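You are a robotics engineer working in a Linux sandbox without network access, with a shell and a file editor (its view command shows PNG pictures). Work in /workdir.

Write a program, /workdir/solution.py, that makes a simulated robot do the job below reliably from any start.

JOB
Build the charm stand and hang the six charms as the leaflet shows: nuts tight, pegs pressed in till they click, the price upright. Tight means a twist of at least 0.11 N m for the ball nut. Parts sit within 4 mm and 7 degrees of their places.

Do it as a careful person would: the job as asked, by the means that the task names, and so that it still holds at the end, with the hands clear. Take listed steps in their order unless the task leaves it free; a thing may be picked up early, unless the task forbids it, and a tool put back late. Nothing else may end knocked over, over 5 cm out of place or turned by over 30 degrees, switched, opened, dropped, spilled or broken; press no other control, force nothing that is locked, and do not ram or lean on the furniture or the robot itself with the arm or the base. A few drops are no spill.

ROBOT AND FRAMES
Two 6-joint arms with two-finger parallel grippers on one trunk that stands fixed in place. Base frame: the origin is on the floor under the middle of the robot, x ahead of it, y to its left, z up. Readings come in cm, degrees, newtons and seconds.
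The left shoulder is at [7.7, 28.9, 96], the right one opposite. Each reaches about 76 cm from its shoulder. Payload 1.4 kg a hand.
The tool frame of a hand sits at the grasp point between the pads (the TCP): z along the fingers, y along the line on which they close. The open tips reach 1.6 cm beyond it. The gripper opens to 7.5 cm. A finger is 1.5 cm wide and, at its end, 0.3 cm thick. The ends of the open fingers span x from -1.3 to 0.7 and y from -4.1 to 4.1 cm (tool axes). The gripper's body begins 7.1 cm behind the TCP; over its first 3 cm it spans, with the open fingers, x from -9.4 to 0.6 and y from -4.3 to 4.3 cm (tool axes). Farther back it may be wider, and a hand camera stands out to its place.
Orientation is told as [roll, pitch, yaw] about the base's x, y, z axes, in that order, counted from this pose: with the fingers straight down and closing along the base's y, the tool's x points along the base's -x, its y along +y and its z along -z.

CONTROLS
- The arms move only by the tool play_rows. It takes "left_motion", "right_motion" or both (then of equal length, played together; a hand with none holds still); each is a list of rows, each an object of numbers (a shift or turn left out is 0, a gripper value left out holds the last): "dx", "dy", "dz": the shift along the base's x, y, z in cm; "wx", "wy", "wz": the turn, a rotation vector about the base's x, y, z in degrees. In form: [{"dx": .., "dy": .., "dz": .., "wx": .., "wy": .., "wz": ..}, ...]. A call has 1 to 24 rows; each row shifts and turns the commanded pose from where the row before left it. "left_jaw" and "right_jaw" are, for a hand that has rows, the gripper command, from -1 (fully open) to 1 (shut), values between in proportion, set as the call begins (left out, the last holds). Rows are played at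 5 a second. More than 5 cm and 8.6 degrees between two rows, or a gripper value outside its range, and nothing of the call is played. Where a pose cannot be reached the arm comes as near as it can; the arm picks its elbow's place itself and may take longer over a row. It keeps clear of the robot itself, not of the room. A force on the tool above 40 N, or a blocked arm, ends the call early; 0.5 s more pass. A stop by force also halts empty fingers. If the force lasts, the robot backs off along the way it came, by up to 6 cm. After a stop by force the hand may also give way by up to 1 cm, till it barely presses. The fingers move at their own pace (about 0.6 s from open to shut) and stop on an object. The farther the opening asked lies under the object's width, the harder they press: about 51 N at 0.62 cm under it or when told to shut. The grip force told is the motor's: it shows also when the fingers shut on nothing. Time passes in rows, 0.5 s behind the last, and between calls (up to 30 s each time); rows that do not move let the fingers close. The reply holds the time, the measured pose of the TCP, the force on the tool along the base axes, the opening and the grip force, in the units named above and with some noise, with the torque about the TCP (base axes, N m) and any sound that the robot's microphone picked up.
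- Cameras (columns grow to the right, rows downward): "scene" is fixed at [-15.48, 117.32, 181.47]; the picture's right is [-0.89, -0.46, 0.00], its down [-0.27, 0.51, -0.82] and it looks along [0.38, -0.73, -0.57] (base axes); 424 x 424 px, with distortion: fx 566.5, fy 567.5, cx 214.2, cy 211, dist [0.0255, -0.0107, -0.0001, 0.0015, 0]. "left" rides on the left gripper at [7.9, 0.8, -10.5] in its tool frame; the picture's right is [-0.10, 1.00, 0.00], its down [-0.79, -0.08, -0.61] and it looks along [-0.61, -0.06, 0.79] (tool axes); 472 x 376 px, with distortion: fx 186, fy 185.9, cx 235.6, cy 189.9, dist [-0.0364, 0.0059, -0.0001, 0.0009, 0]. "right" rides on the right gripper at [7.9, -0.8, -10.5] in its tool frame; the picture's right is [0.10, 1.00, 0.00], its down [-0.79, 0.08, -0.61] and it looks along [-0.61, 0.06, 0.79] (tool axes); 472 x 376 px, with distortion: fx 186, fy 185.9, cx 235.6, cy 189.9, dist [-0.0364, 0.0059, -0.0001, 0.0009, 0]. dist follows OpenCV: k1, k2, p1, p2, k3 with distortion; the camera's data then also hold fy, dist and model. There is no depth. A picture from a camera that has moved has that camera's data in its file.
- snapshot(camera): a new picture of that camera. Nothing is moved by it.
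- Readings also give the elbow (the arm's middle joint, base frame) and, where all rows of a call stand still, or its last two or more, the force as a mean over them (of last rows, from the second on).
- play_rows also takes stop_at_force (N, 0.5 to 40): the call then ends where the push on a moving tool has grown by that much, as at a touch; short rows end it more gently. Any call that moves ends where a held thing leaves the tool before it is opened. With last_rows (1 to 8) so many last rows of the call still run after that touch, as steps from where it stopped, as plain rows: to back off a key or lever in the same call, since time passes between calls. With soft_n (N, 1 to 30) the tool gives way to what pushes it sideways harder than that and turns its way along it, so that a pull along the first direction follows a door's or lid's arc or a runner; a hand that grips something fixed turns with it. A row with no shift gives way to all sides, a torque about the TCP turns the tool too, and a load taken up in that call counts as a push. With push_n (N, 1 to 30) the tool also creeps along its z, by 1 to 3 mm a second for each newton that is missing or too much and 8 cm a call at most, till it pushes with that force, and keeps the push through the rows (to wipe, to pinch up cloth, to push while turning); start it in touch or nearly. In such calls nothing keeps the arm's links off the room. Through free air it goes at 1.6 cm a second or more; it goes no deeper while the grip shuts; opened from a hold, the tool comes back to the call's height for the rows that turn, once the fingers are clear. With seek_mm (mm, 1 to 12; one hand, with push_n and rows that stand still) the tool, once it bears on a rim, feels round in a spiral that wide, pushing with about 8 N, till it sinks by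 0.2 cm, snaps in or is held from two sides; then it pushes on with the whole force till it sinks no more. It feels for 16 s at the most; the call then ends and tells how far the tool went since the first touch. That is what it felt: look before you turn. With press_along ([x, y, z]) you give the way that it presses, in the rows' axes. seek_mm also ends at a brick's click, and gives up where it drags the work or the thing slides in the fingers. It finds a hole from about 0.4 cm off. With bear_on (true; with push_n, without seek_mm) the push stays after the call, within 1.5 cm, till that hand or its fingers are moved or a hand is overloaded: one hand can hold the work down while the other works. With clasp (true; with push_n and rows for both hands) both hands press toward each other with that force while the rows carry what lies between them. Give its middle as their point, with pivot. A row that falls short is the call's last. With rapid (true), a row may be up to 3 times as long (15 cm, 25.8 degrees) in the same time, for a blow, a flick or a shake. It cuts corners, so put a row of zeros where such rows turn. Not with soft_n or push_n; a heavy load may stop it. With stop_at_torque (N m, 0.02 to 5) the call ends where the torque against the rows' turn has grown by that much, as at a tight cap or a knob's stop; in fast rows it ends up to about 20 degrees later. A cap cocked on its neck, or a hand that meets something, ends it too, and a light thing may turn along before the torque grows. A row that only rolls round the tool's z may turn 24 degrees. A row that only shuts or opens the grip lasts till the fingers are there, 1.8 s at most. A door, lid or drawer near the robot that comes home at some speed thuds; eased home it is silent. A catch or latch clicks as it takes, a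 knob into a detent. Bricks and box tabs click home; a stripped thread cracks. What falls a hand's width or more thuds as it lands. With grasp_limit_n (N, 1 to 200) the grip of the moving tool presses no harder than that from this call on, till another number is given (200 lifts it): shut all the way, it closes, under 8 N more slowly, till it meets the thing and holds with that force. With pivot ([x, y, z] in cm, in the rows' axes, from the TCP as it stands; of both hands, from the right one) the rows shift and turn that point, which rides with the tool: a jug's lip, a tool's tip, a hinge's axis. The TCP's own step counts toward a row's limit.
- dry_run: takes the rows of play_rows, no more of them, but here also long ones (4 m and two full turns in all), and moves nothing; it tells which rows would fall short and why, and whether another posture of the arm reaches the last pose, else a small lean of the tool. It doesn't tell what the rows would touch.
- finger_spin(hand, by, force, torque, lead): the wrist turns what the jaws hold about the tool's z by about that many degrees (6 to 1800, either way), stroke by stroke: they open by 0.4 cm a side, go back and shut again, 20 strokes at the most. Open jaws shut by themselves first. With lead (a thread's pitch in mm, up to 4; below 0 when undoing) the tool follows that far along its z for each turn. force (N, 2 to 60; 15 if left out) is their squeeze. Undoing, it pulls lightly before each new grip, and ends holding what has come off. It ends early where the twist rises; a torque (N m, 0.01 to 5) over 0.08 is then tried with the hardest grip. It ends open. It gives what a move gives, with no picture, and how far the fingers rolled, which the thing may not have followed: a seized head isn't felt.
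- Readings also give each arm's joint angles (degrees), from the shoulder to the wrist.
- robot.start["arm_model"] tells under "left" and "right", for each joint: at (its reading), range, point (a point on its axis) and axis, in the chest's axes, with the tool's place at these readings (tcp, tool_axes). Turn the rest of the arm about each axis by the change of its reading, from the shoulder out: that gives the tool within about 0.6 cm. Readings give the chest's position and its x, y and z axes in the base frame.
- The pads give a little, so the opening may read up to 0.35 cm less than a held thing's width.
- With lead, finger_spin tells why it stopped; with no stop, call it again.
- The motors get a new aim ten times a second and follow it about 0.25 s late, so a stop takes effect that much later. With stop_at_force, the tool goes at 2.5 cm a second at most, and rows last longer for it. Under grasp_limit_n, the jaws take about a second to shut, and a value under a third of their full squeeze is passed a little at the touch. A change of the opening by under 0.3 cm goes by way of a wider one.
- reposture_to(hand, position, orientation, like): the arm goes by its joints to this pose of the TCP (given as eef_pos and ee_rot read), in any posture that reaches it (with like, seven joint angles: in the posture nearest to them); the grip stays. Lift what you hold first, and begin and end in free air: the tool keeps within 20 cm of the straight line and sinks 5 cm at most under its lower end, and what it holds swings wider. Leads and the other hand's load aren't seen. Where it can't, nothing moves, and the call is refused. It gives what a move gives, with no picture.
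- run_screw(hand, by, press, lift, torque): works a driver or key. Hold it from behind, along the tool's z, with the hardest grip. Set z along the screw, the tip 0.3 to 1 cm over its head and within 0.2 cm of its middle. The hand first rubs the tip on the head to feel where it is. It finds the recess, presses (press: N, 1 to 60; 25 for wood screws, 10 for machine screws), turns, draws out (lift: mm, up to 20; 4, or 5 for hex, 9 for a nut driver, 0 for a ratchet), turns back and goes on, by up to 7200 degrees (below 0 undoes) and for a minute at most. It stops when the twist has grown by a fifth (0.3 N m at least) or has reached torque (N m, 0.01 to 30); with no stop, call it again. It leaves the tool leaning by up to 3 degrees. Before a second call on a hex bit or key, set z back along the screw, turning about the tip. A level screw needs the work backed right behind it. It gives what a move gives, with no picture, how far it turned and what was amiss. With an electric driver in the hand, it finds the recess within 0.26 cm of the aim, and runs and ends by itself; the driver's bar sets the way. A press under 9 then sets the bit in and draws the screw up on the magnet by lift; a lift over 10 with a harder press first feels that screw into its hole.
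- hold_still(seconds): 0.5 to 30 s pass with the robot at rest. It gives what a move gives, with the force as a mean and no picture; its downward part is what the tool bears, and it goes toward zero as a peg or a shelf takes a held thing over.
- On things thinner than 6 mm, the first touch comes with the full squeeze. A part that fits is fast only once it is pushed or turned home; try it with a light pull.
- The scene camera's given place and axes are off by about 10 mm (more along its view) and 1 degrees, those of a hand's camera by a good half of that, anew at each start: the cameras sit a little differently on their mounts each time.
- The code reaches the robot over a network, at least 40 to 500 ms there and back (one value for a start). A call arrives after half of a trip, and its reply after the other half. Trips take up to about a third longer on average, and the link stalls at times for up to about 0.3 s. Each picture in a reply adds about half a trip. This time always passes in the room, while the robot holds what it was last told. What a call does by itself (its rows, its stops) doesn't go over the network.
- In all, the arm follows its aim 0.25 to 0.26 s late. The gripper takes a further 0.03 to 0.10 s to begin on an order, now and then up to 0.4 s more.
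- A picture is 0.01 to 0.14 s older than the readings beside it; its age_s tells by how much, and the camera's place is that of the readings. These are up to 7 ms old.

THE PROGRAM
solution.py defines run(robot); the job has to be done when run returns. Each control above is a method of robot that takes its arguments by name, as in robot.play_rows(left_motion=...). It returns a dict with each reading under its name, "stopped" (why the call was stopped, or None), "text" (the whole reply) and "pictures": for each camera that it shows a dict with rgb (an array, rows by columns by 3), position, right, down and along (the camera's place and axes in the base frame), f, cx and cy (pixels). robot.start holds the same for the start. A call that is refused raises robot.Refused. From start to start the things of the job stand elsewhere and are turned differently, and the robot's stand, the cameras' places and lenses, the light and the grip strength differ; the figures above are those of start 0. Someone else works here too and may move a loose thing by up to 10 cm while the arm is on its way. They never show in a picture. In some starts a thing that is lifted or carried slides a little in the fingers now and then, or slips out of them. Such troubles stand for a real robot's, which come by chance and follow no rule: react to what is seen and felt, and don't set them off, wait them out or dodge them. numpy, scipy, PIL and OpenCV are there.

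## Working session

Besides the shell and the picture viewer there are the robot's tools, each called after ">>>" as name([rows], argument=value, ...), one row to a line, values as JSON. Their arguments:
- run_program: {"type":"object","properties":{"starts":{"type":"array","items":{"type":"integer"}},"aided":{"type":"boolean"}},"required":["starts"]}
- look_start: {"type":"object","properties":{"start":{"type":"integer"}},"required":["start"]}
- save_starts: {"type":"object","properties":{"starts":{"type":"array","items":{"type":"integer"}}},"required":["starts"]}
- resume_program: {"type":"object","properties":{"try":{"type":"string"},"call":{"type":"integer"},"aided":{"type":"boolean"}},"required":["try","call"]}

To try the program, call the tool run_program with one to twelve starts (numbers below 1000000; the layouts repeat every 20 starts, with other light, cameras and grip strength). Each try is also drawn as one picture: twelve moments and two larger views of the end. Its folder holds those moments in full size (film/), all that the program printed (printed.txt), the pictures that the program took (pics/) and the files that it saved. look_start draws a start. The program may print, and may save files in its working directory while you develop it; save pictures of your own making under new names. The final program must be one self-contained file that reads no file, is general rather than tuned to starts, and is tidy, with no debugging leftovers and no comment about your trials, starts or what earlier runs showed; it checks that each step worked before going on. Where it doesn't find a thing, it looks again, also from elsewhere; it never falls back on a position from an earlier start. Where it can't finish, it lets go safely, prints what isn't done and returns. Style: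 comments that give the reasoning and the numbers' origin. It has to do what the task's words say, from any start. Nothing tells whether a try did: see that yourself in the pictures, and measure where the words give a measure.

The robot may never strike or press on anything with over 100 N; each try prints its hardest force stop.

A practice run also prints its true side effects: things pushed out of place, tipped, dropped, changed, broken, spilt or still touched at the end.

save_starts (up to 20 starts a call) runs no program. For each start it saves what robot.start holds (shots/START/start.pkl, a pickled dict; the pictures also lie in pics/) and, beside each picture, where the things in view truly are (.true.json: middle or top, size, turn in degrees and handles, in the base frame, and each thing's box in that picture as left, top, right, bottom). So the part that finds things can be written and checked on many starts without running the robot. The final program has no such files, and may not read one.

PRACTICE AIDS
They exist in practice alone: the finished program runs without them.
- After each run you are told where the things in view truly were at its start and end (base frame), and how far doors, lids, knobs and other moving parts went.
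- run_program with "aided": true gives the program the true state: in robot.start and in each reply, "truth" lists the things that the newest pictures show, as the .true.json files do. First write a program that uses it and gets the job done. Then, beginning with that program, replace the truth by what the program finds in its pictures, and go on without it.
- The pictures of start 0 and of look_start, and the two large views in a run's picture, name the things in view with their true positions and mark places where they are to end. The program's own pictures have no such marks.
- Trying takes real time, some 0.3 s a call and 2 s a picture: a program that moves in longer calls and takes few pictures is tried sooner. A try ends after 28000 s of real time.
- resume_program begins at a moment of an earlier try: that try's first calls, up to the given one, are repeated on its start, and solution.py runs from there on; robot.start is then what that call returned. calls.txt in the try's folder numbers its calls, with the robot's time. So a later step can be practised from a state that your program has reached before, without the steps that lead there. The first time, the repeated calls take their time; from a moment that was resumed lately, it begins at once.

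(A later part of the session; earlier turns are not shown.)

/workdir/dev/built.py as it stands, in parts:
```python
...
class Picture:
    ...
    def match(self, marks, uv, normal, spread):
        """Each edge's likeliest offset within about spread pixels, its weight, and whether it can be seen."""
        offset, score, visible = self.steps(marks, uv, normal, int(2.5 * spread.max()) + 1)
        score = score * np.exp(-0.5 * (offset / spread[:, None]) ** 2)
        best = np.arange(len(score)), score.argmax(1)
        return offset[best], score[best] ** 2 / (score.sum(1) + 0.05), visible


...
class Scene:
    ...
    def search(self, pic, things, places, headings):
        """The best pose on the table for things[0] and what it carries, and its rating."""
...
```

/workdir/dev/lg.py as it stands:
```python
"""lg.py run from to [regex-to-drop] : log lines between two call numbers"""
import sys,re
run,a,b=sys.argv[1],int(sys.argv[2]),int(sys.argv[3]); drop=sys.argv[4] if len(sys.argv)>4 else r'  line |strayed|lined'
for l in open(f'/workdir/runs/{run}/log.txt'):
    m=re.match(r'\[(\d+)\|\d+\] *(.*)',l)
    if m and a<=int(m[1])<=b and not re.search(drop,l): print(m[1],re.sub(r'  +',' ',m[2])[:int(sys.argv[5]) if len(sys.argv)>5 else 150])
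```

>>> run_program(starts=[80,81,83,86,87,89,90,91,92,93,96,99], aided=true)

```text
start 80: the program ran to its end; ended at 1713 s after 1020 calls; force stops 0; side effects: cs sign is still touched; picture: runs/039_start80/film.png
truly, at the start (base frame, cm): stand plinth middle [65.1, -6.6, 74.9], turned -89.0 degrees; stand post middle [66.0, 23.4, 83.5], turned -89.0 degrees; stand post middle [66.1, 16.4, 83.5], turned -89.0 degrees; peg rail middle [41.6, 6.8, 75.2], turned -91.0 degrees; star charm middle [58.1, -34.5, 77.8], turned -95.0 degrees; flower charm middle [49.7, -28.1, 77.9], turned -95.0 degrees; cloud charm middle [67.1, -35.3, 77.5], turned -95.0 degrees; butterfly charm middle [58.6, -29.0, 77.8], turned -95.0 degrees; tree charm middle [49.2, -33.7, 77.8], turned -95.0 degrees; house charm middle [67.6, -29.8, 77.8], turned -95.0 degrees; header sign middle [57.6, 19.7, 77.9], turned -89.0 degrees; price board middle [49.6, 19.5, 77.7], turned -89.0 degrees; ball nut middle [39.8, 27.7, 75.2], turned 30.0 degrees; ball nut middle [54.6, 29.6, 75.2], turned 90.0 degrees; charm peg middle [49.6, 3.5, 75.8], turned -97.0 degrees; charm peg middle [49.1, -0.5, 75.8], turned -97.0 degrees
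truly, at the end (base frame, cm): stand plinth middle [59.4, -5.0, 74.9], turned -91.0 degrees; stand post middle [61.5, 9.2, 82.9], turned -91.0 degrees; stand post middle [61.2, -19.2, 82.9], turned 89.0 degrees; peg rail middle [61.0, -4.9, 89.6], turned -90.0 degrees; star charm middle [58.6, 6.6, 86.9], turned -87.0 degrees; flower charm middle [58.4, 1.9, 86.9], turned -91.0 degrees; cloud charm middle [58.0, -2.6, 87.3], turned -84.0 degrees; butterfly charm middle [58.6, -7.3, 87.0], turned -90.0 degrees; tree charm middle [58.1, -11.9, 86.9], turned -88.0 degrees; house charm middle [58.1, -16.4, 86.9], turned -86.0 degrees; header sign middle [60.9, -5.1, 95.7], turned -89.0 degrees; price board middle [56.0, -4.9, 77.1], turned -91.0 degrees; ball nut middle [39.8, 27.7, 75.2], turned 30.0 degrees; ball nut middle [54.6, 29.6, 75.2], turned 90.0 degrees; charm peg middle [58.4, 2.0, 89.3], turned -94.0 degrees; charm peg middle [58.3, -7.2, 89.3], turned -86.0 degrees

start 81: the program ran to its end; ended at 1502 s after 1207 calls; force stops 0; side effects: cs peg2 is still touched; picture: runs/039_start81/film.png
truly, at the start (base frame, cm): stand plinth middle [54.8, -4.0, 74.9], turned -90.0 degrees; stand post middle [54.0, 25.0, 83.5], turned -90.0 degrees; stand post middle [54.0, 18.0, 83.5], turned -90.0 degrees; peg rail middle [30.9, -2.3, 75.2], turned -97.0 degrees; star charm middle [47.5, -32.9, 77.8], turned -79.0 degrees; flower charm middle [37.7, -29.1, 77.9], turned -79.0 degrees; cloud charm middle [56.4, -31.2, 77.5], turned -79.0 degrees; butterfly charm middle [46.5, -27.4, 77.8], turned -79.0 degrees; tree charm middle [38.7, -34.6, 77.8], turned -79.0 degrees; house charm middle [55.3, -25.7, 77.8], turned -79.0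 degrees; header sign middle [45.5, 21.6, 77.9], turned -90.0 degrees; price board middle [37.5, 21.6, 77.7], turned -90.0 degrees; ball nut middle [42.4, 10.9, 75.2], turned -108.0 degrees; ball nut middle [43.7, 5.7, 75.2], turned -177.0 degrees; charm peg middle [39.4, 2.0, 75.8], turned -91.0 degrees; charm peg middle [39.3, -2.1, 75.8], turned -91.0 degrees
truly, at the end (base frame, cm): stand plinth middle [54.4, -3.9, 74.9], turned -89.0 degrees; stand post middle [56.4, 10.3, 82.9], turned -89.0 degrees; stand post middle [56.8, -18.1, 82.9], turned -89.0 degrees; peg rail middle [56.7, -3.9, 89.5], turned -89.0 degrees; star charm middle [47.5, -32.9, 77.8], turned -79.0 degrees; flower charm middle [37.7, -29.1, 77.9], turned -79.0 degrees; cloud charm middle [56.4, -31.2, 77.5], turned -79.0 degrees; butterfly charm middle [46.5, -27.4, 77.8], turned -79.0 degrees; tree charm middle [38.7, -34.6, 77.8], turned -79.0 degrees; house charm middle [55.3, -25.7, 77.8], turned -79.0 degrees; header sign middle [45.5, 21.5, 77.9], turned -91.0 degrees; price board middle [50.9, -3.9, 77.1], turned -89.0 degrees; ball nut middle [42.4, 10.9, 75.2], turned -108.0 degrees; ball nut middle [43.7, 5.7, 75.2], turned -177.0 degrees; charm peg middle [53.9, -1.7, 89.5], turned -89.0 degrees; charm peg middle [39.5, -1.5, 75.8], turned -92.0 degrees

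start 83: the program ran to its end; ended at 1537 s after 980 calls; force stops 0; side effects: cs star is still touched; picture: runs/039_start83/film.png
truly, at the start (base frame, cm): stand plinth middle [63.4, 1.4, 74.9], turned -81.0 degrees; stand post middle [66.6, 33.5, 83.5], turned -83.0 degrees; stand post middle [67.4, 26.5, 83.5], turned -83.0 degrees; peg rail middle [40.7, -12.8, 75.2], turned -90.0 degrees; star charm middle [58.3, -32.2, 77.8], turned -67.0 degrees; flower charm middle [47.8, -30.7, 77.9], turned -67.0 degrees; cloud charm middle [66.5, -28.7, 77.5], turned -67.0 degrees; butterfly charm middle [56.1, -27.1, 77.8], turned -67.0 degrees; tree charm middle [50.0, -35.8, 77.8], turned -67.0 degrees; house charm middle [64.3, -23.5, 77.8], turned -67.0 degrees; header sign middle [58.5, 29.0, 77.9], turned -83.0 degrees; price board middle [50.6, 28.0, 77.7], turned -83.0 degrees; ball nut middle [47.9, 16.5, 75.2], turned -100.0 degrees; ball nut middle [41.5, 27.2, 75.2], turned -30.0 degrees; charm peg middle [47.6, 4.8, 75.8], turned -88.0 degrees; charm peg middle [47.7, 0.7, 75.8], turned -88.0 degrees
truly, at the end (base frame, cm): stand plinth middle [60.9, 1.3, 74.9], turned -69.0 degrees; stand post middle [57.9, 15.4, 82.9], turned -69.0 degrees; stand post middle [68.0, -11.2, 82.9], turned 111.0 degrees; peg rail middle [62.9, 2.0, 89.5], turned -69.0 degrees; star charm middle [26.7, -35.0, 102.1], turned -60.0 degrees; flower charm middle [47.8, -30.7, 77.9], turned -67.0 degrees; cloud charm middle [66.5, -28.7, 77.5], turned -67.0 degrees; butterfly charm middle [56.0, -27.1, 77.8], turned -67.0 degrees; tree charm middle [50.0, -35.8, 77.8], turned -67.0 degrees; house charm middle [64.3, -23.6, 77.8], turned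 -67.0 degrees; header sign middle [56.8, 28.3, 77.9], turned -80.0 degrees; price board middle [57.7, 0.2, 77.1], turned -69.0 degrees; ball nut middle [47.9, 16.5, 75.2], turned -100.0 degrees; ball nut middle [41.5, 27.2, 75.2], turned -30.0 degrees; charm peg middle [57.9, 7.5, 89.5], turned -71.0 degrees; charm peg middle [62.8, -5.4, 89.5], turned -69.0 degrees

start 86: the program ran to its end; ended at 1523 s after 1196 calls; force stops 0; side effects: none; picture: runs/039_start86/film.png
truly, at the start (base frame, cm): stand plinth middle [56.2, -5.6, 74.9], turned -88.0 degrees; stand post middle [59.6, 22.6, 83.5], turned -111.0 degrees; stand post middle [57.0, 16.1, 83.5], turned -111.0 degrees; peg rail middle [29.0, -12.1, 75.2], turned -91.0 degrees; star charm middle [50.8, -37.8, 77.8], turned -61.0 degrees; flower charm middle [40.2, -37.2, 77.9], turned -61.0 degrees; cloud charm middle [58.7, -33.5, 77.5], turned -61.0 degrees; butterfly charm middle [48.1, -32.9, 77.8], turned -61.0 degrees; tree charm middle [42.8, -42.1, 77.8], turned -61.0 degrees; house charm middle [56.0, -28.6, 77.8], turned -61.0 degrees; header sign middle [50.4, 22.4, 77.9], turned -111.0 degrees; price board middle [42.9, 25.4, 77.7], turned -111.0 degrees; ball nut middle [35.2, 30.9, 75.2], turned -146.0 degrees; ball nut middle [46.0, 7.5, 75.2], turned -130.0 degrees; charm peg middle [39.6, 4.3, 75.8], turned -95.0 degrees; charm peg middle [39.3, 0.2, 75.8], turned -95.0 degrees
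truly, at the end (base frame, cm): stand plinth middle [57.5, -5.3, 74.9], turned -82.0 degrees; stand post middle [57.6, 9.0, 82.9], turned -82.0 degrees; stand post middle [61.7, -19.1, 82.9], turned 98.0 degrees; peg rail middle [59.7, -5.0, 89.5], turned -82.0 degrees; star charm middle [55.4, 6.1, 87.0], turned -82.0 degrees; flower charm middle [55.9, 1.5, 87.0], turned -80.0 degrees; cloud charm middle [58.7, -33.5, 77.5], turned -62.0 degrees; butterfly charm middle [48.1, -32.9, 77.8], turned -62.0 degrees; tree charm middle [42.9, -42.1, 77.8], turned -62.0 degrees; house charm middle [56.0, -28.6, 77.8], turned -62.0 degrees; header sign middle [50.4, 22.4, 77.9], turned -111.0 degrees; price board middle [54.1, -5.8, 77.1], turned -82.0 degrees; ball nut middle [35.2, 30.9, 75.2], turned -146.0 degrees; ball nut middle [46.0, 7.5, 75.2], turned -130.0 degrees; charm peg middle [55.3, 6.1, 89.5], turned -88.0 degrees; charm peg middle [58.0, -12.2, 89.5], turned -82.0 degrees

start 87: the program ran to its end; ended at 207 s after 100 calls; force stops 0; side effects: none; picture: runs/039_start87/film.png
truly, at the start (base frame, cm): stand plinth middle [59.4, -3.0, 74.9], turned -99.0 degrees; stand post middle [61.7, 28.0, 83.5], turned -82.0 degrees; stand post middle [62.7, 21.1, 83.5], turned -82.0 degrees; peg rail middle [35.7, -9.3, 75.2], turned -83.0 degrees; star charm middle [51.5, -38.6, 77.8], turned -110.0 degrees; flower charm middle [44.9, -30.3, 77.9], turned -110.0 degrees; cloud charm middle [59.9, -41.6, 77.5], turned -110.0 degrees; butterfly charm middle [53.3, -33.3, 77.8], turned -110.0 degrees; tree charm middle [43.0, -35.6, 77.8], turned -110.0 degrees; house charm middle [61.8, -36.3, 77.8], turned -110.0 degrees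; header sign middle [53.8, 23.4, 77.9], turned -82.0 degrees; price board middle [45.9, 22.2, 77.7], turned -82.0 degrees; ball nut middle [39.2, 22.3, 75.2], turned 5.0 degrees; ball nut middle [36.6, 31.7, 75.2], turned 99.0 degrees; charm peg middle [43.7, 3.9, 75.8], turned -86.0 degrees; charm peg middle [44.0, -0.2, 75.8], turned -86.0 degrees
truly, at the end (base frame, cm): stand plinth middle [59.4, -3.0, 74.9], turned -99.0 degrees; stand post middle [57.4, 26.3, 80.2], turned -74.0 degrees; stand post middle [62.7, 21.1, 83.5], turned -82.0 degrees; peg rail middle [35.7, -9.3, 75.2], turned -83.0 degrees; star charm middle [51.5, -38.6, 77.8], turned -110.0 degrees; flower charm middle [44.9, -30.3, 77.9], turned -110.0 degrees; cloud charm middle [59.9, -41.6, 77.5], turned -110.0 degrees; butterfly charm middle [53.3, -33.3, 77.8], turned -110.0 degrees; tree charm middle [43.0, -35.6, 77.8], turned -110.0 degrees; house charm middle [61.8, -36.3, 77.8], turned -110.0 degrees; header sign middle [53.6, 23.3, 77.9], turned -82.0 degrees; price board middle [45.9, 22.2, 77.7], turned -82.0 degrees; ball nut middle [39.2, 22.3, 75.2], turned 5.0 degrees; ball nut middle [36.6, 31.7, 75.2], turned 99.0 degrees; charm peg middle [43.7, 3.9, 75.8], turned -86.0 degrees; charm peg middle [44.0, -0.2, 75.8], turned -86.0 degrees

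start 89: the program ran to its end; ended at 962 s after 759 calls; force stops 0; side effects: none; picture: runs/039_start89/film.png
truly, at the start (base frame, cm): stand plinth middle [61.2, 3.1, 74.9], turned -91.0 degrees; stand post middle [59.8, 33.7, 83.5], turned -90.0 degrees; stand post middle [59.8, 26.7, 83.5], turned -90.0 degrees; peg rail middle [36.8, -4.2, 75.2], turned -91.0 degrees; star charm middle [52.3, -30.3, 77.8], turned -90.0 degrees; flower charm middle [43.2, -24.8, 77.9], turned -90.0 degrees; cloud charm middle [61.3, -30.2, 77.5], turned -90.0 degrees; butterfly charm middle [52.2, -24.7, 77.8], turned -90.0 degrees; tree charm middle [43.3, -30.4, 77.8], turned -90.0 degrees; house charm middle [61.2, -24.6, 77.8], turned -90.0 degrees; header sign middle [51.3, 30.2, 77.9], turned -90.0 degrees; price board middle [43.3, 30.2, 77.7], turned -90.0 degrees; ball nut middle [51.1, 17.3, 75.2], turned 106.0 degrees; ball nut middle [33.4, 35.7, 75.2], turned -54.0 degrees; charm peg middle [44.8, 3.6, 75.8], turned -72.0 degrees; charm peg middle [46.1, -0.3, 75.8], turned -72.0 degrees
truly, at the end (base frame, cm): stand plinth middle [58.6, -0.4, 74.9], turned -88.0 degrees; stand post middle [60.3, 13.8, 82.9], turned -88.0 degrees; stand post middle [61.3, -14.5, 82.9], turned 92.0 degrees; peg rail middle [36.6, -10.4, 74.9], turned -89.0 degrees; star charm middle [52.3, -30.3, 77.8], turned -90.0 degrees; flower charm middle [43.2, -24.8, 77.9], turned -90.0 degrees; cloud charm middle [61.3, -30.2, 77.5], turned -90.0 degrees; butterfly charm middle [52.2, -24.7, 77.8], turned -90.0 degrees; tree charm middle [43.3, -30.4, 77.8], turned -90.0 degrees; house charm middle [61.2, -24.6, 77.8], turned -90.0 degrees; header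 sign middle [51.3, 30.2, 77.9], turned -90.0 degrees; price board middle [43.3, 30.2, 77.7], turned -90.0 degrees; ball nut middle [51.1, 17.3, 75.2], turned 106.0 degrees; ball nut middle [33.4, 35.7, 75.2], turned -54.0 degrees; charm peg middle [44.8, 3.6, 75.8], turned -72.0 degrees; charm peg middle [46.1, -0.3, 75.8], turned -72.0 degrees

start 90: the program ran to its end; ended at 1519 s after 926 calls; force stops 0; side effects: cs peg5 is still touched; picture: runs/039_start90/film.png
truly, at the start (base frame, cm): stand plinth middle [60.3, -16.1, 74.9], turned -99.0 degrees; stand post middle [62.6, 13.9, 83.5], turned -86.0 degrees; stand post middle [63.0, 6.9, 83.5], turned -86.0 degrees; peg rail middle [33.4, -5.8, 75.2], turned -94.0 degrees; star charm middle [50.9, -43.0, 77.8], turned -92.0 degrees; flower charm middle [42.0, -37.2, 77.9], turned -92.0 degrees; cloud charm middle [59.9, -43.2, 77.5], turned -92.0 degrees; butterfly charm middle [51.0, -37.4, 77.8], turned -92.0 degrees; tree charm middle [41.9, -42.8, 77.8], turned -92.0 degrees; house charm middle [60.0, -37.6, 77.8], turned -92.0 degrees; header sign middle [54.3, 9.8, 77.9], turned -86.0 degrees; price board middle [46.3, 9.3, 77.7], turned -86.0 degrees; ball nut middle [58.3, 20.2, 75.2], turned -85.0 degrees; ball nut middle [45.6, 20.5, 75.2], turned -31.0 degrees; charm peg middle [44.4, -6.7, 75.8], turned -88.0 degrees; charm peg middle [44.5, -10.8, 75.8], turned -88.0 degrees
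truly, at the end (base frame, cm): stand plinth middle [56.3, -13.3, 74.9], turned -110.0 degrees; stand post middle [63.5, -0.8, 82.9], turned -110.0 degrees; stand post middle [53.8, -27.5, 82.9], turned -110.0 degrees; peg rail middle [59.0, -14.3, 89.5], turned -110.0 degrees; star charm middle [50.9, -43.0, 77.8], turned -92.0 degrees; flower charm middle [42.0, -37.2, 77.9], turned -92.0 degrees; cloud charm middle [59.9, -43.2, 77.5], turned -92.0 degrees; butterfly charm middle [51.0, -37.4, 77.8], turned -92.0 degrees; tree charm middle [41.9, -42.8, 77.8], turned -92.0 degrees; house charm middle [60.0, -37.6, 77.8], turned -92.0 degrees; header sign middle [54.2, 9.8, 77.9], turned -86.0 degrees; price board middle [53.0, -12.2, 77.1], turned -110.0 degrees; ball nut middle [58.3, 20.2, 75.2], turned -85.0 degrees; ball nut middle [45.6, 20.5, 75.2], turned -31.0 degrees; charm peg middle [60.3, -2.6, 89.6], turned -109.0 degrees; charm peg middle [52.5, -24.2, 89.6], turned -106.0 degrees

start 91: the program ran to its end; ended at 1553 s after 1007 calls; force stops 0; side effects: cs post1 on the floor; cs rail on the floor; cs peg0 on the floor; cs peg1 on the floor; cs peg2 on the floor; cs peg5 on the floor; picture: runs/039_start91/film.png
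truly, at the start (base frame, cm): stand plinth middle [62.8, -3.5, 74.9], turned -85.0 degrees; stand post middle [75.2, 29.7, 83.5], turned -91.0 degrees; stand post middle [75.1, 22.7, 83.5], turned -91.0 degrees; peg rail middle [38.1, -12.5, 75.2], turned -88.0 degrees; star charm middle [57.8, -32.3, 77.8], turned -97.0 degrees; flower charm middle [49.5, -25.7, 77.9], turned -97.0 degrees; cloud charm middle [66.7, -33.4, 77.5], turned -97.0 degrees; butterfly charm middle [58.5, -26.8, 77.8], turned -97.0 degrees; tree charm middle [48.9, -31.2, 77.8], turned -97.0 degrees; house charm middle [67.4, -27.8, 77.8], turned -97.0 degrees; header sign middle [66.7, 26.3, 77.9], turned -91.0 degrees; price board middle [58.7, 26.5, 77.7], turned -91.0 degrees; ball nut middle [45.3, 25.1, 75.2], turned -63.0 degrees; ball nut middle [36.7, 14.9, 75.2], turned 125.0 degrees; charm peg middle [51.8, 14.1, 75.8], turned -101.0 degrees; charm peg middle [51.0, 10.1, 75.8], turned -101.0 degrees
truly, at the end (base frame, cm): stand plinth middle [53.9, 0.9, 74.9], turned -61.0 degrees; stand post middle [52.5, 7.0, 76.7], turned -62.0 degrees; flower charm middle [49.5, -25.7, 77.9], turned -97.0 degrees; tree charm middle [48.9, -31.2, 77.8], turned -97.0 degrees; header sign middle [63.4, 25.9, 77.9], turned -71.0 degrees; price board middle [50.9, -0.7, 77.1], turned -61.0 degrees; ball nut middle [45.3, 25.1, 75.2], turned -63.0 degrees; ball nut middle [36.7, 14.9, 75.2], turned 125.0 degrees; charm peg middle [51.0, 9.6, 88.1], turned -72.0 degrees; peg rest middle [43.1, 3.5, 74.9], turned -74.0 degrees; parts holder middle [63.6, 25.9, 75.2], turned -71.0 degrees; sequin tin middle [54.4, 37.3, 75.0], turned -78.0 degrees; leaflet middle [81.8, -6.9, 87.3],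 turned -92.0 degrees; ink cube middle [64.4, 38.3, 75.0], turned -98.0 degrees; washi tape roll middle [47.1, 42.4, 75.0], turned -155.0 degrees; pink gift box lid flap middle [54.9, 47.7, 74.1], turned to 0.0 degrees (shut 90.0, open 0.0)
truly, parts that move: pink gift box lid flap turns from 90 (shut) to 0 (open) degrees: 0 at the start, 0 to 0 on the way, 0 at the end

start 92: the program ran to its end; ended at 434 s after 278 calls; force stops 0; side effects: none; picture: runs/039_start92/film.png
truly, at the start (base frame, cm): stand plinth middle [62.1, -0.5, 74.9], turned -93.0 degrees; stand post middle [68.0, 28.1, 83.5], turned -92.0 degrees; stand post middle [67.7, 21.1, 83.5], turned -92.0 degrees; peg rail middle [41.4, 6.5, 75.2], turned -84.0 degrees; star charm middle [55.3, -29.5, 77.8], turned -83.0 degrees; flower charm middle [45.7, -25.0, 77.9], turned -83.0 degrees; cloud charm middle [64.2, -28.4, 77.5], turned -83.0 degrees; butterfly charm middle [54.6, -23.9, 77.8], turned -83.0 degrees; tree charm middle [46.4, -30.6, 77.8], turned -83.0 degrees; house charm middle [63.6, -22.8, 77.8], turned -83.0 degrees; header sign middle [59.4, 25.0, 77.9], turned -92.0 degrees; price board middle [51.4, 25.3, 77.7], turned -92.0 degrees; ball nut middle [41.8, 26.5, 75.2], turned 35.0 degrees; ball nut middle [42.2, 35.1, 75.2], turned -27.0 degrees; charm peg middle [50.1, 6.3, 75.8], turned -90.0 degrees; charm peg middle [50.1, 2.3, 75.8], turned -90.0 degrees
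truly, at the end (base frame, cm): stand plinth middle [60.5, -1.9, 74.9], turned -86.0 degrees; stand post middle [61.5, 12.4, 82.9], turned -85.0 degrees; stand post middle [63.8, -15.9, 82.9], turned 95.0 degrees; peg rail middle [50.4, 9.7, 76.5], turned 122.0 degrees; star charm middle [58.5, -29.8, 77.8], turned -86.0 degrees; flower charm middle [49.1, -24.9, 77.9], turned -86.0 degrees; cloud charm middle [67.5, -29.1, 77.5], turned -86.0 degrees; butterfly charm middle [58.1, -24.2, 77.8], turned -86.0 degrees; tree charm middle [49.5, -30.4, 77.8], turned -86.0 degrees; house charm middle [67.0, -23.5, 77.8], turned -86.0 degrees; header sign middle [59.4, 25.0, 77.9], turned -92.0 degrees; price board middle [51.4, 25.3, 77.7], turned -92.0 degrees; ball nut middle [41.8, 26.5, 75.2], turned 35.0 degrees; ball nut middle [42.2, 35.1, 75.2], turned -27.0 degrees; charm peg middle [51.1, 6.3, 75.8], turned -90.0 degrees; charm peg middle [50.1, 2.2, 75.8], turned -88.0 degrees

start 93: the program ran to its end; ended at 1760 s after 972 calls; force stops 0; side effects: cs peg0 is still touched; picture: runs/039_start93/film.png
truly, at the start (base frame, cm): stand plinth middle [55.7, -10.5, 74.9], turned -96.0 degrees; stand post middle [59.6, 23.7, 83.5], turned -94.0 degrees; stand post middle [59.1, 16.8, 83.5], turned -94.0 degrees; peg rail middle [31.2, -0.7, 75.2], turned -93.0 degrees; star charm middle [47.8, -43.4, 77.8], turned -111.0 degrees; flower charm middle [41.4, -35.0, 77.9], turned -111.0 degrees; cloud charm middle [56.2, -46.7, 77.5], turned -111.0 degrees; butterfly charm middle [49.8, -38.2, 77.8], turned -111.0 degrees; tree charm middle [39.4, -40.2, 77.8], turned -111.0 degrees; house charm middle [58.2, -41.5, 77.8],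 turned -111.0 degrees; header sign middle [50.9, 20.8, 77.9], turned -94.0 degrees; price board middle [42.9, 21.3, 77.7], turned -94.0 degrees; ball nut middle [37.6, 7.1, 75.2], turned 139.0 degrees; ball nut middle [34.4, 23.1, 75.2], turned -131.0 degrees; charm peg middle [39.3, 0.6, 75.8], turned -76.0 degrees; charm peg middle [40.3, -3.4, 75.8], turned -76.0 degrees
truly, at the end (base frame, cm): stand plinth middle [55.4, -10.4, 74.9], turned -96.0 degrees; stand post middle [59.5, 3.5, 82.9], turned -96.0 degrees; stand post middle [56.3, -24.7, 82.9], turned 174.0 degrees; peg rail middle [58.3, -10.6, 89.5], turned -96.0 degrees; star charm middle [47.8, -43.4, 77.8], turned -111.0 degrees; flower charm middle [41.4, -35.0, 77.9], turned -111.0 degrees; cloud charm middle [56.2, -46.7, 77.5], turned -111.0 degrees; butterfly charm middle [49.8, -38.2, 77.8], turned -111.0 degrees; tree charm middle [39.4, -40.2, 77.8], turned -111.0 degrees; house charm middle [58.2, -41.5, 77.8], turned -111.0 degrees; header sign middle [50.8, 20.8, 77.9], turned -93.0 degrees; price board middle [52.0, -9.9, 77.1], turned -96.0 degrees; ball nut middle [37.6, 7.1, 75.2], turned 139.0 degrees; ball nut middle [34.4, 23.1, 75.2], turned -131.0 degrees; charm peg middle [54.2, -11.5, 89.7], turned -93.0 degrees; charm peg middle [40.3, -3.1, 75.8], turned -77.0 degrees

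start 96: the program ran to its end; ended at 1638 s after 1063 calls; force stops 0; side effects: cs peg1 is still touched; cs rail is still touched; picture: runs/039_start96/film.png
truly, at the start (base frame, cm): stand plinth middle [59.2, -0.3, 74.9], turned -90.0 degrees; stand post middle [63.5, 27.9, 83.5], turned -90.0 degrees; stand post middle [63.4, 20.9, 83.5], turned -90.0 degrees; peg rail middle [39.4, -2.1, 75.2], turned -97.0 degrees; star charm middle [54.8, -32.0, 77.8], turned -68.0 degrees; flower charm middle [44.3, -30.2, 77.9], turned -68.0 degrees; cloud charm middle [63.1, -28.6, 77.5], turned -68.0 degrees; butterfly charm middle [52.7, -26.8, 77.8], turned -68.0 degrees; tree charm middle [46.4, -35.3, 77.8], turned -68.0 degrees; house charm middle [61.0, -23.4, 77.8], turned -68.0 degrees; header sign middle [54.9, 24.5, 77.9], turned -90.0 degrees; price board middle [46.9, 24.5, 77.7], turned -90.0 degrees; ball nut middle [51.9, 36.4, 75.2], turned -146.0 degrees; charm peg middle [49.6, 9.3, 75.8], turned -93.0 degrees; charm peg middle [49.4, 5.2, 75.8], turned -93.0 degrees; charm peg middle [49.1, 1.0, 75.8], turned -93.0 degrees
truly, at the end (base frame, cm): stand plinth middle [59.3, -0.3, 74.9], turned -89.0 degrees; stand post middle [61.6, 13.7, 82.9], turned -89.0 degrees; stand post middle [61.9, -14.7, 82.9], turned -89.0 degrees; peg rail middle [62.0, -0.7, 89.6], turned -90.0 degrees; flower charm middle [44.3, -30.2, 77.9], turned -68.0 degrees; cloud charm middle [63.1, -28.6, 77.5], turned -68.0 degrees; butterfly charm middle [52.7, -26.8, 77.8], turned -68.0 degrees; house charm middle [61.0, -23.4, 77.8], turned -68.0 degrees; header sign middle [54.9, 24.5, 77.9], turned -90.0 degrees; price board middle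 [56.0, -0.3, 77.1], turned -89.0 degrees; ball nut middle [71.5, 18.1, 75.2], turned -166.0 degrees; ball nut middle [51.9, 36.4, 75.2], turned -146.0 degrees; charm peg middle [59.3, -12.2, 89.7], turned -92.0 degrees; charm peg middle [58.3, 10.7, 89.6], turned -89.0 degrees; charm peg middle [49.4, 1.5, 75.8], turned -93.0 degrees; charm peg middle [59.2, -3.0, 89.7], turned -81.0 degrees

start 99: the program ran to its end; ended at 575 s after 355 calls; force stops 0; side effects: none; picture: runs/039_start99/film.png
truly, at the start (base frame, cm): stand plinth middle [61.4, 1.2, 74.9], turned -92.0 degrees; stand post middle [62.6, 33.2, 83.5], turned -77.0 degrees; stand post middle [64.2, 26.4, 83.5], turned -77.0 degrees; peg rail middle [32.9, 10.3, 75.2], turned -93.0 degrees; star charm middle [58.0, -32.0, 77.8], turned -92.0 degrees; flower charm middle [49.2, -26.1, 77.9], turned -92.0 degrees; cloud charm middle [67.0, -32.3, 77.5], turned -92.0 degrees; butterfly charm middle [58.2, -26.4, 77.8], turned -92.0 degrees; tree charm middle [49.0, -31.7, 77.8], turned -92.0 degrees; house charm middle [67.2, -26.7, 77.8], turned -92.0 degrees; header sign middle [55.1, 27.8, 77.9], turned -77.0 degrees; price board middle [47.4, 25.9, 77.7], turned -77.0 degrees; ball nut middle [39.5, 20.3, 75.2], turned -71.0 degrees; ball nut middle [37.7, 31.6, 75.2], turned 52.0 degrees; charm peg middle [41.2, 14.6, 75.8], turned -77.0 degrees; charm peg middle [42.1, 10.6, 75.8], turned -77.0 degrees
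truly, at the end (base frame, cm): stand plinth middle [58.6, -0.3, 74.9], turned -81.0 degrees; stand post middle [58.5, 14.1, 82.9], turned -83.0 degrees; stand post middle [62.9, -14.0, 82.9], turned 99.0 degrees; peg rail middle [64.3, -8.3, 77.0], turned -72.0 degrees; star charm middle [58.0, -32.0, 77.8], turned -92.0 degrees; flower charm middle [49.2, -26.1, 77.9], turned -92.0 degrees; cloud charm middle [67.0, -32.4, 77.5], turned -92.0 degrees; butterfly charm middle [58.2, -26.4, 77.8], turned -92.0 degrees; tree charm middle [49.0, -31.7, 77.8], turned -92.0 degrees; house charm middle [67.2, -26.8, 77.8], turned -92.0 degrees; header sign middle [55.1, 27.8, 77.9], turned -76.0 degrees; price board middle [47.4, 25.9, 77.7], turned -76.0 degrees; ball nut middle [39.5, 20.3, 75.2], turned -71.0 degrees; ball nut middle [37.7, 31.6, 75.2], turned 52.0 degrees; charm peg middle [41.2, 14.6, 75.8], turned -77.0 degrees; charm peg middle [42.1, 10.6, 75.8], turned -77.0 degrees
```

```bash
cd /workdir; cat > dev/summ.py <<'E'
import sys,re,glob
for d in sorted(glob.glob(f'/workdir/runs/{sys.argv[1]}_start*'),key=lambda d:int(d.split('start')[-1])):
    out=[]; pk=0; t0=0
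    for l in open(d+'/log.txt'):
        m=re.match(r'\[(\d+)\|(\d+)\] (.*)',l)
        if not m: continue
        c,t,s=int(m[1]),int(m[2]),m[3]
        if s.startswith('STEP'): t0=t; pk=0
        elif s.startswith('PECK'): pk+=1
        elif s.startswith('DONE') and t>t0: out.append(f"{re.sub(r' [0-9]+ s cpu.*','',s[5:])} {t-t0}s"+(f'/{pk}' if pk>1 else ''))
        elif s.startswith('FAILED'): out.append(f'!{c} '+re.sub(r'^FAILED \S+ \(.*?\) ','',s)[:90])
        elif s.startswith(('GAVE','CRASH','LATE','ASTRAY')): out.append(f'#{c} '+s[:70])
    print(d.split('start')[-1]+':',' | '.join(out))
E
python3 dev/summ.py 039
```

```text
80: left post 53s | draw 31s | right post 146s/5 | rail 107s/2 | price 71s/2 | !378 it doesn't go in press_peg>enter | peg 1 303s/11 | !566 it doesn't go in press_peg>enter | peg 2 269s/10 | peg 3 109s/3 | peg 4 76s | peg 5 68s | peg 6 75s | star 61s | flower 53s | cloud 57s | butterfly 42s | tree 51s | house 52s | #1020 LATE
81: left post 57s/2 | right post 53s | rail 131s/6 | price 66s/2 | !398 it doesn't go in press_peg>enter | peg 1 253s/10 | !589 it doesn't go in press_peg>enter | peg 2 273s/13 | !803 it doesn't go in press_peg>enter | peg 3 229s/11 | !1004 it doesn't go in press_peg>enter | peg 4 233s/10 | !1196 it doesn't go in press_peg>enter | #1207 LATE
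83: left post 47s | draw 28s | right post 79s | rail 105s/2 | draw 34s | price 64s/2 | peg 1 169s/7 | !460 it doesn't go in press_peg>enter | peg 2 250s/10 | peg 3 127s/4 | peg 4 118s/4 | !856 it doesn't go in press_peg>enter | peg 5 361s/10 | peg 6 74s | !969 the fingers don't get round it hang>fetch>hand_over>reach_in | #980 LATE
86: left post 43s | !232 it doesn't go in install>enter | !242 no way to hold it install>fetch>chain_of | !249 no way to hold it install>fetch>chain_of | right post 291s/10 | rail 91s/2 | price 51s | !514 it doesn't go in press_peg>enter | peg 1 248s/11 | peg 2 129s/5 | !823 it doesn't go in press_peg>enter | peg 3 237s/10 | peg 4 106s/4 | peg 5 132s/7 | peg 6 78s/2 | star 49s | flower 43s | #1196 LATE
87: !21 it has slid in the fingers install>fetch>pick | !40 the fingers missed it install>fetch>pick>clasp | !58 the fingers missed it install>fetch>pick>clasp | !73 the fingers missed it install>fetch>pick>clasp | !88 the fingers missed it install>fetch>pick>clasp | #97 GAVE UP left post Failed('the fingers missed it') | #99 ASTRAY []
89: left post 42s | draw 26s | right post 86s/3 | !240 it doesn't go in bridge>enter | !372 it doesn't go in bridge>enter | !497 it doesn't go in bridge>enter | !614 it doesn't go in bridge>enter | !739 it doesn't go in bridge>enter | #750 GAVE UP rail Failed("it doesn't go in") | #758 ASTRAY []
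90: left post 49s | draw 31s | right post 59s | rail 79s/2 | price 62s | !322 it doesn't go in press_peg>enter | peg 1 293s/11 | peg 2 71s | !577 it doesn't go in press_peg>enter | peg 3 299s/10 | peg 4 121s/3 | !830 it doesn't go in press_peg>enter | peg 5 273s/10 | #926 LATE
91: left post 48s | right post 80s | rail 95s/2 | draw 33s | price 44s | !316 it doesn't go in press_peg>enter | peg 1 328s/13 | peg 2 99s/2 | !481 it has been moved press_peg>fetch>pick>reach_in>check | !490 no way to hold it press_peg>fetch>chain_of | !498 no way to hold it press_peg>fetch>chain_of | !506 no way to hold it press_peg>fetch>chain_of | peg 3 127s | draw 27s | peg 4 122s/4 | !813 it doesn't go in press_peg>enter | #1007 LATE
92: left post 42s | draw 27s | right post 80s | !221 it doesn't go in bridge>enter | !237 out of reach bridge>enter>move>straight | !248 no way to hold it bridge>fetch>chain_of | !255 no way to hold it bridge>fetch>chain_of | !262 no way to hold it bridge>fetch>chain_of | #269 GAVE UP rail Failed('no way to hold it') | #277 ASTRAY []
93: left post 68s/2 | right post 116s | !113 no free way bridge>fetch>hand_over>reach_in>travel>route | rail 297s/9 | price 73s | !431 it doesn't go in press_peg>enter | peg 1 368s/11 | !651 it doesn't go in press_peg>enter | peg 2 336s/10 | !845 it doesn't go in press_peg>enter | peg 3 354s/11 | #972 LATE
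96: left post 52s | right post 136s/6 | rail 104s/2 | price 62s | !384 it doesn't go in press_peg>enter | peg 1 286s/10 | !548 it doesn't go in press_peg>enter | peg 2 250s/10 | !708 it doesn't go in press_peg>enter | peg 3 343s/14 | peg 4 75s | !1028 it doesn't go in press_peg>enter | #1063 LATE
99: left post 46s | draw 31s | right post 123s/4 | !251 it doesn't go in bridge>enter | !302 it hasn't stayed bridge>sink>let_go | !317 the rail is lost find | !330 the rail is lost find | !343 the rail is lost find | #352 GAVE UP rail Failed('the rail is lost') | #354 ASTRAY []
```

```bash
cd /workdir; cat > dev/pk.py <<'E'
import sys,re,glob
for d in sorted(glob.glob(f'/workdir/runs/{sys.argv[1]}_start*'),key=lambda d:int(d.split('start')[-1])):
    out=[]
    for l in open(d+'/log.txt'):
        m=re.match(r'\[(\d+)\|(\d+)\] +(.*)',l)
        if not m: continue
        s=m[3]
        if s.startswith('STEP peg'): out.append('\n  '+s[5:]+':')
        elif s.startswith('rubbed'): v=re.search(r'\] (-?[0-9.]+)',s)[1]; out.append(v)
        elif s.startswith('snapped'): out.append('SNAP'+s[7:])
        elif s.startswith('pressed'): out.append('p'+s.split()[1])
        elif s.startswith('FAILED press'): out.append('||')
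    if out: print(d.split('start')[-1]+':',' '.join(out))
E
python3 dev/pk.py 039; python3 dev/lg.py 039_start81 255 300 "^$" 200 | head -70
```

```text
80: 
  peg 1: 0.03 0.17 0.15 -0.04 -0.04 -0.03 0.03 -0.0 -0.01 || 0.05 -0.13 p7 SNAP 14 
  peg 2: -0.05 0.2 0.21 -0.07 0.1 0.0 -0.1 0.03 -0.07 || -0.07 p7 SNAP 14 
  peg 3: 0.1 0.09 -0.19 p7 SNAP 14 
  peg 4: -0.23 p7 SNAP 14 
  peg 5: -0.16 p7 SNAP 14 
  peg 6: -0.22 p7 SNAP 14
81: 
  peg 1: 0.1 -0.07 -0.11 -0.08 -0.05 0.1 0.09 -0.03 -0.03 || -0.13 p7 SNAP 14 
  peg 2: 0.09 0.11 0.01 -0.01 -0.01 0.02 -0.08 0.14 0.21 || 0.04 0.0 0.06 -0.12 p7 SNAP 14 
  peg 3: 0.01 -0.09 0.01 0.13 0.02 0.01 0.14 -0.01 -0.03 || 0.12 -0.03 p7 SNAP 14 
  peg 4: -0.07 0.01 -0.12 -0.09 -0.0 -0.06 -0.06 -0.15 -0.05 || -0.14 p7 SNAP 14 
  peg 5: 0.05 -0.01 0.01 0.14 -0.06 0.02 0.06 0.02 0.02 ||
83: 
  peg 1: -0.0 -0.07 0.0 -0.05 0.04 -0.08 -0.19 p7 SNAP 14 
  peg 2: 0.19 0.1 -0.07 -0.04 0.08 0.08 0.15 0.07 0.02 || -0.03 p7 SNAP 14 
  peg 3: -0.13 -0.06 0.13 -0.2 p7 SNAP 14 
  peg 4: -0.14 -0.02 0.05 -0.17 p7 SNAP 14 
  peg 5: -0.54 p7 -0.45 p7 p18 0.04 -0.34 p7 0.21 0.16 -0.05 0.02 0.06 || -0.05 p7 SNAP 14 
  peg 6: -0.2 p7 SNAP 14
86: 
  peg 1: -0.1 -0.02 0.06 -0.11 0.09 -0.06 0.08 -0.1 -0.03 || 0.06 -0.11 p7 SNAP 14 
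  peg 2: -0.1 -0.04 -0.03 0.02 -0.2 p7 SNAP 14 
  peg 3: -0.14 0.01 0.21 -0.14 0.11 -0.07 0.02 0.09 0.0 || -0.27 p7 SNAP 14 
  peg 4: -0.11 0.15 -0.08 -0.18 p7 SNAP 14 
  peg 5: -0.11 -0.02 -0.01 -0.15 -0.04 0.0 -0.19 p7 SNAP 14 
  peg 6: 0.09 -0.15 p7 SNAP 14
90: 
  peg 1: -0.09 -0.06 -0.03 -0.01 -0.11 -0.03 0.01 0.01 -0.14 || 0.06 -0.11 p7 SNAP 14 
  peg 2: -0.28 p7 SNAP 14 
  peg 3: -0.09 -0.01 0.07 -0.14 0.15 0.08 0.1 -0.06 -0.01 || -0.13 p7 SNAP 14 
  peg 4: -0.14 -0.13 -0.21 p7 SNAP 18 
  peg 5: -0.14 -0.03 -0.01 -0.12 -0.03 -0.03 -0.09 0.03 -0.05 || -0.07 p7 SNAP 18 
  peg 6: -0.1 0.06 0.02
91: 
  peg 1: -0.09 -0.07 -0.02 -0.08 -0.01 -0.01 0.07 -0.14 -0.13 || 0.07 0.01 -0.01 p7 -0.05 p7 SNAP 18 
  peg 2: -0.01 -0.16 p7 p18 SNAP 23 
  peg 3: || || || || -0.1 p7 SNAP 14 
  peg 4: -0.05 -0.12 0.02 -0.15 p7 SNAP 14 
  peg 5: -0.13 -0.03 -0.05 -0.07 -0.11 -0.09 0.02 0.02 -0.17 p7 || -1.4 p7 -0.45 p7 -1.09 p7 -0.61 p7 -0.68 p7 -1.01 p7 -0.16 p7
93: 
  peg 1: -0.06 0.08 0.03 -0.06 -0.09 -0.01 0.03 -0.09 0.05 || 0.02 -0.16 p7 SNAP 14 
  peg 2: 0.02 -0.05 -0.03 -0.03 0.14 -0.04 -0.1 0.06 0.13 || -0.03 p7 SNAP 14 
  peg 3: 0.13 0.03 0.03 0.01 0.01 0.02 0.03 0.06 0.08 || 0.1 -0.13 p7 SNAP 14 
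  peg 4: 0.31 -0.62 p7 p18
96: 
  peg 1: -0.13 -0.08 -0.0 -0.14 -0.03 -0.06 0.02 0.01 -0.08 || -0.24 p7 SNAP 14 
  peg 2: -0.06 -0.11 -0.05 -0.04 0.01 -0.05 -0.14 0.02 -0.02 || -0.13 p7 SNAP 14 
  peg 3: -0.01 -0.14 -0.12 -0.09 -0.01 0.06 -0.03 -0.07 0.05 || 0.18 -0.02 p7 -0.07 p7 0.05 -0.05 p7 SNAP 14 
  peg 4: -0.26 p7 SNAP 14 
  peg 5: -0.05 -0.01 -0.08 -0.11 0.04 0.05 -0.12 -0.13 -0.01 || -0.25
255 LOOK 94 right peg3:0.31/39
255 PECK peg 3 0 [False] [ 0. -0. 0.] [-0.1 0.29 0.09] [(56.5, -3.8, 89.5, -89.0, 90), (39.5, 2.2, 75.8, -92.0, 90)]
255 line [-0.01 0.3 0.17] [-0.]
256 line [ 0. -0.06 0.16] [0.19]
257 line [-0. 0.08 -0.26] [0.31]
258 line [ 0. -0.03 -0.01] [0.26]
259 line [ 0. -0.05 0.1 ] [0.26]
260 line [ 0. -0.02 0.12] [0.24]
261 line [-0. 0.02 0.11] [0.21]
262 line [-0. 0.03 0.11] [0.2]
263 line [-0. 0.03 0.12] [0.2]
263 lined [-0.78 0.03 0.09] [0.07 0.11 0.08] elbow 103.67
264 line [-0. 0.02 0.36] [0.]
265 line [ 0. -0. -0.12] [0.23]
266 line [ 0. 0.01 -0.11] [0.22]
267 line [-0. 0.02 -0.13] [0.23]
268 line [-0. 0.04 -0.11] [0.2]
269 line [-0. 0.04 -0.1 ] [0.19]
269 touched [ 0.09 0.06 -0.13]
271 LOOK 95 left peg3:0.50/8 house:0.45/20
272 LOOK 96 right peg3:0.36/44
272 rubbed [-0.01 0.08 -0.07] -0.07 [(56.5, -3.8, 89.5, -89.0, 90)]
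274 LOOK 97 left peg3:0.62/8 house:0.37/19
275 LOOK 98 right peg3:0.32/47
275 PECK peg 3 1 [False] [-0.08 0.02 -0.03] [-0.01 0.08 -0.07] [(56.5, -3.8, 89.5, -89.0, 90), (39.5, 2.2, 75.8, -92.0, 90)]
275 line [-0. 0.16 -0.11] [0.6]
276 line [ 0. -0.18 0.21] [0.32]
277 line [ 0. -0.11 0.02] [0.36]
278 line [-0.01 0.28 -0.03] [0.03]
279 line [ 0.01 -0.25 0. ] [0.49]
280 line [ 0.01 -0.23 0.01] [0.48]
281 line [-0.01 0.28 0.01] [0.01]
282 line [ 0. -0.09 0.04] [0.35]
283 line [ 0. -0.1 0.04] [0.35]
284 line [ 0. -0.09 0.03] [0.34]
285 lined [-0.77 0.1 -0.05] [0.07 0.1 0.08] elbow 103.95
286 line [ 0. -0.09 0.19] [0.]
287 line [ 0. -0.05 0.14] [-0.04]
288 line [ 0. -0.02 0.14] [-0.06]
289 line [ 0. -0.04 0.13] [-0.03]
290 line [ 0. -0.03 0.15] [-0.04]
291 line [ 0. -0.05 0.05] [-0.]
291 touched [ 0.43 -0.02 0. ]
293 LOOK 99 left peg3:0.71/7 house:0.48/21
294 LOOK 100 right peg3:0.36/42
294 rubbed [ 0.05 0. -0.1 ] -0.11 [(56.8, -3.7, 89.5, -88.0, 89)]
296 LOOK 101 left peg3:0.71/7 house:0.25/20
297 LOOK 102 right peg3:0.32/44
297 PECK peg 3 2 [False] [-0.07 0.02 -0.05] [ 0.05 0. -0.1 ] [(56.6, -3.8, 89.5, -89.0, 90), (39.5, 2.2, 75.8, -92.0, 90)]
297 watch 0.09 0.1 [ 8.59 18.05 0.6 ]
299 LOOK 103 right peg3:0.19/32
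300 LOOK 104 left peg3:0.57/7 house:0.53/19
```

```bash
cd /workdir; python3 dev/lg.py 039_start91 640 860 "line \[|strayed" 210 | awk 'NR<22 || NR>95' | head -90
```

```text
640 touched [ 0.36 0.07 -0.01]
642 LOOK 240 left price:0.44/61 peg0:0.38/24 peg1:0.36/28 peg5:0.71/7
643 LOOK 241 right header:0.00/10 peg5:0.55/51
643 rubbed [ 0.14 0.05 -0.1 ] -0.15 [(61.2, -1.4, 89.5, -74.0, 88)]
645 LOOK 242 right peg1:0.50/22 peg5:0.67/24
647 !! play_rows stopped in row 6 (right hand): the arm was blocked (hand on something outside); the commanded pose is now the measured one
650 LOOK 243 left price:0.38/56 peg0:0.33/24 peg1:0.48/31 peg5:0.43/7
651 LOOK 244 right peg5:0.72/36
651 pressed 7 [ 0.58 0.2 -0.05]
652 !! play_rows heard: snap | stopped in row 10 (right hand): the arm was blocked (hand on something outside); the commanded pose is now the measured one
654 snapped 14
655 PECK peg 5 3 [ True] [-0.01 0. -0. ] [ 0.14 0.05 -0.1 ] [(60.6, -1.1, 89.6, -74.0, 89), (58.6, -4.0, 89.6, -73.0, 89)]
659 LOOK 245 left price:0.32/50 peg0:0.33/21 peg1:0.41/27 peg2:0.44/16
660 LOOK 246 right peg0:0.50/6
660 PLACED peg 5 66 0.71 [-0.09 0. -0.09] [-0. -0.49 -0.09] [(60.7, -1.9, 89.5, -74.0, 90), (58.7, -4.8, 89.5, -74.0, 90)] [(58.6, -2.4, 74.9, -74.0, 0)]
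661 DONE peg 4 282 s cpu 145
661 CHECKPOINT peg_4 call 661
661 STEP draw
661 DONE draw 0 s cpu 145
661 CHECKPOINT draw call 661
661 STEP peg 5
763 watch 0.08 0.07 [ 5.96 13.14 -5.77]
765 LOOK 281 right kitrack:0.56/9 peg4:0.79/42 peg5:0.39/18
766 LOOK 282 left price:0.12/41 peg0:0.38/26 peg1:0.39/28 peg4:0.70/10 peg5:0.25/20
767 LOOK 283 right kitrack:0.56/9 peg4:0.78/40 peg5:0.48/21
769 lined [-0.51 -0.15 0.04] [0.04 0.05 0.04] elbow 125.68
770 touched [0.37 0.09 0.06]
772 LOOK 284 left price:0.10/40 peg0:0.21/28 peg1:0.31/29 peg2:0.53/17 peg4:0.62/8 peg5:0.12/25
773 surprise plinth 9.74 15.0 8.29
773 LOOK 285 right peg0:0.33/6 peg4:0.82/38 peg5:0.55/38
773 rubbed [-0.01 -0.04 -0.13] 0.02 [(61.3, -1.5, 89.5, -74.0, 87)]
775 surprise plinth 11.05 15.28 6.31
775 LOOK 286 left price:0.12/41 peg0:0.54/26 peg1:0.41/27 peg4:0.71/7 peg5:0.18/22
776 LOOK 287 right peg4:0.74/38 peg5:0.42/26
776 PECK peg 4 6 [False] [ 0. -0. 0.] [-0.01 -0.04 -0.13] [(60.7, -1.7, 89.5, -74.0, 90), (58.8, -4.7, 89.5, -74.0, 90)]
781 lined [-0.44 -0.2 -0.11] [0.06 0.07 0.06] elbow 125.49
782 touched [ 0.4 0.07 -0.08]
784 LOOK 288 left price:0.56/39 peg0:0.32/31 peg1:0.27/30 peg2:0.33/9 peg4:0.56/9 peg5:0.12/25
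785 surprise plinth 1.74 11.86 14.29
785 LOOK 289 right peg0:0.46/13 peg4:0.81/36 peg5:0.52/42
785 rubbed [-0.01 -0.1 -0.3 ] 0.02 [(61.4, -1.5, 89.5, -74.0, 87)]
787 surprise plinth 5.29 11.95 10.17
787 LOOK 290 left price:0.05/41 peg0:0.40/30 peg1:0.44/27 peg4:0.56/9 peg5:0.42/24
788 LOOK 291 right peg0:0.14/7 peg4:0.76/42 peg5:0.53/40
788 PECK peg 4 7 [False] [-0.02 -0. -0.02] [-0.01 -0.1 -0.3 ] [(60.7, -1.7, 89.5, -74.0, 90), (58.8, -4.7, 89.5, -74.0, 90)]
791 lined [-0.26 -0.14 -0.03] [0.05 0.06 0.04] elbow 124.99
793 touched [ 0.61 0.19 -0. ]
795 LOOK 292 left price:0.26/38 peg0:0.38/32 peg1:0.35/31 peg4:1.00/7 peg5:0.15/26
796 surprise plinth 6.28 12.55 7.09
796 LOOK 293 right peg0:0.50/18 peg4:0.86/37
796 rubbed [ 0.2 -0.16 -0.04] -0.17 [(61.3, -1.3, 89.6, -74.0, 87)]
798 LOOK 294 right peg0:0.50/34 peg1:0.00/11 peg4:0.71/35
800 !! play_rows stopped in row 6 (right hand): the arm was blocked (hand on something outside); the commanded pose is now the measured one
803 LOOK 295 left price:0.05/38 peg0:0.26/31 peg1:0.22/32 peg4:0.86/7 peg5:0.04/25
804 surprise plinth 5.98 16.83 23.89
804 surprise kit rack 11.87 18.25 4.67
804 LOOK 296 right peg0:0.45/20 peg4:0.50/28 peg5:0.54/13
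804 pressed 7 [-0.12 -0.23 0.03]
807 watch 0.08 0.07 [ 3.73 16.34 -4.23]
812 surprise kit rack 8.32 16.9 5.69
812 LOOK 297 left price:0.24/41 peg0:0.31/29 peg1:0.43/30 peg4:0.71/7 peg5:0.48/21
813 surprise plinth 6.13 13.23 15.39
813 surprise peg 4 6.27 10.49 3.2
813 LOOK 298 right peg4:0.81/36
813 PECK peg 4 8 [False] [-0.03 -0. 0. ] [ 0.2 -0.16 -0.04] [(59.9, -1.6, 89.6, -74.0, 92), (58.0, -4.6, 89.4, -76.0, 92)]
813 FAILED press_peg (5,) it doesn't go in press_peg>enter
818 LOOK 299 left plinth:0.49/108 price:0.52/42 pegrack:0.00/26 peg0:0.38/26 peg1:0.41/29 peg2:0.56/18 peg3:0.49/57 peg4:0.33/9 peg5:0.29/21
819 surprise peg 4 6.66 11.3 3.43
819 surprise peg 4 2.87 9.07 9.78
819 BETTER refit 77 99 [57.62 -2.54]
819 LOOK 300 right kitrack:0.00/13 header:0.50/18 post0:0.18/17 peg4:0.72/40 peg5:0.02/52
820 !! play_rows heard: thud, thud
822 BETTER peg rack 9 53 [43.19 3.36]
822 LOOK 301 left plinth:0.13/55 price:0.00/12 peg0:0.00/9 peg1:0.00/9 peg2:0.00/8 peg5:0.44/9 rail:0.03/35
823 LOOK 302 right plinth:0.28/61 price:0.00/6 post0:0.33/15 peg1:0.00/8 peg2:0.00/9 peg4:0.75/8 rail:0.00/31
823 peg plans [[3.0, 3.3], [3.5, 4.7]] [[2.9, 0.0], [2.9, 9.0]]
823 PLAN peg 4 left 0 [-4.85 0.63 0.28] [ 0.8 -0.5 -0.34] NoneType [np.float64(0.9595887645574125)]
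825 LOOK 303 left plinth:0.06/88 price:0.00/17 peg0:0.00/30 peg1:0.00/22 peg4:0.75/8 peg5:0.00/25 rail:0.00/110
825 watch 0.08 0.06 [ 5.43 13.13 -5.54]
827 LOOK 304 right post0:0.23/39 peg4:0.85/41 peg5:0.00/10 rail:0.00/68
829 LOOK 305 left plinth:0.03/92 price:0.00/13 peg0:0.00/31 peg1:0.00/17 peg4:0.82/11 peg5:0.00/26 rail:0.00/104
830 LOOK 306 right post0:0.12/32 peg4:0.92/38 peg5:0.00/8 rail:0.00/72
837 lined [-0.63 -0.28 -0.04] [0.07 0.07 0.06] elbow 138.17
839 touched [0.68 0.31 0.07]
841 LOOK 307 left plinth:0.00/69 peg0:0.00/36 peg4:0.89/9 peg5:0.00/34 rail:0.00/100
842 LOOK 308 right post0:0.20/30 peg4:0.90/21 rail:0.00/66
842 rubbed [1.15 0.98 0.16] -1.4 [(23.5, 28.9, 3.6, 35.0, 90)]
846 LOOK 309 right plinth:0.00/33 post0:0.14/43 peg4:0.84/25 peg5:0.00/20 rail:0.06/68
849 LOOK 310 left plinth:0.00/55 peg4:0.78/9 rail:0.00/14
850 LOOK 311 right plinth:0.02/61 post0:0.32/28 pegrack:0.54/79 peg3:0.57/54 peg5:0.00/22 rail:0.00/21
```

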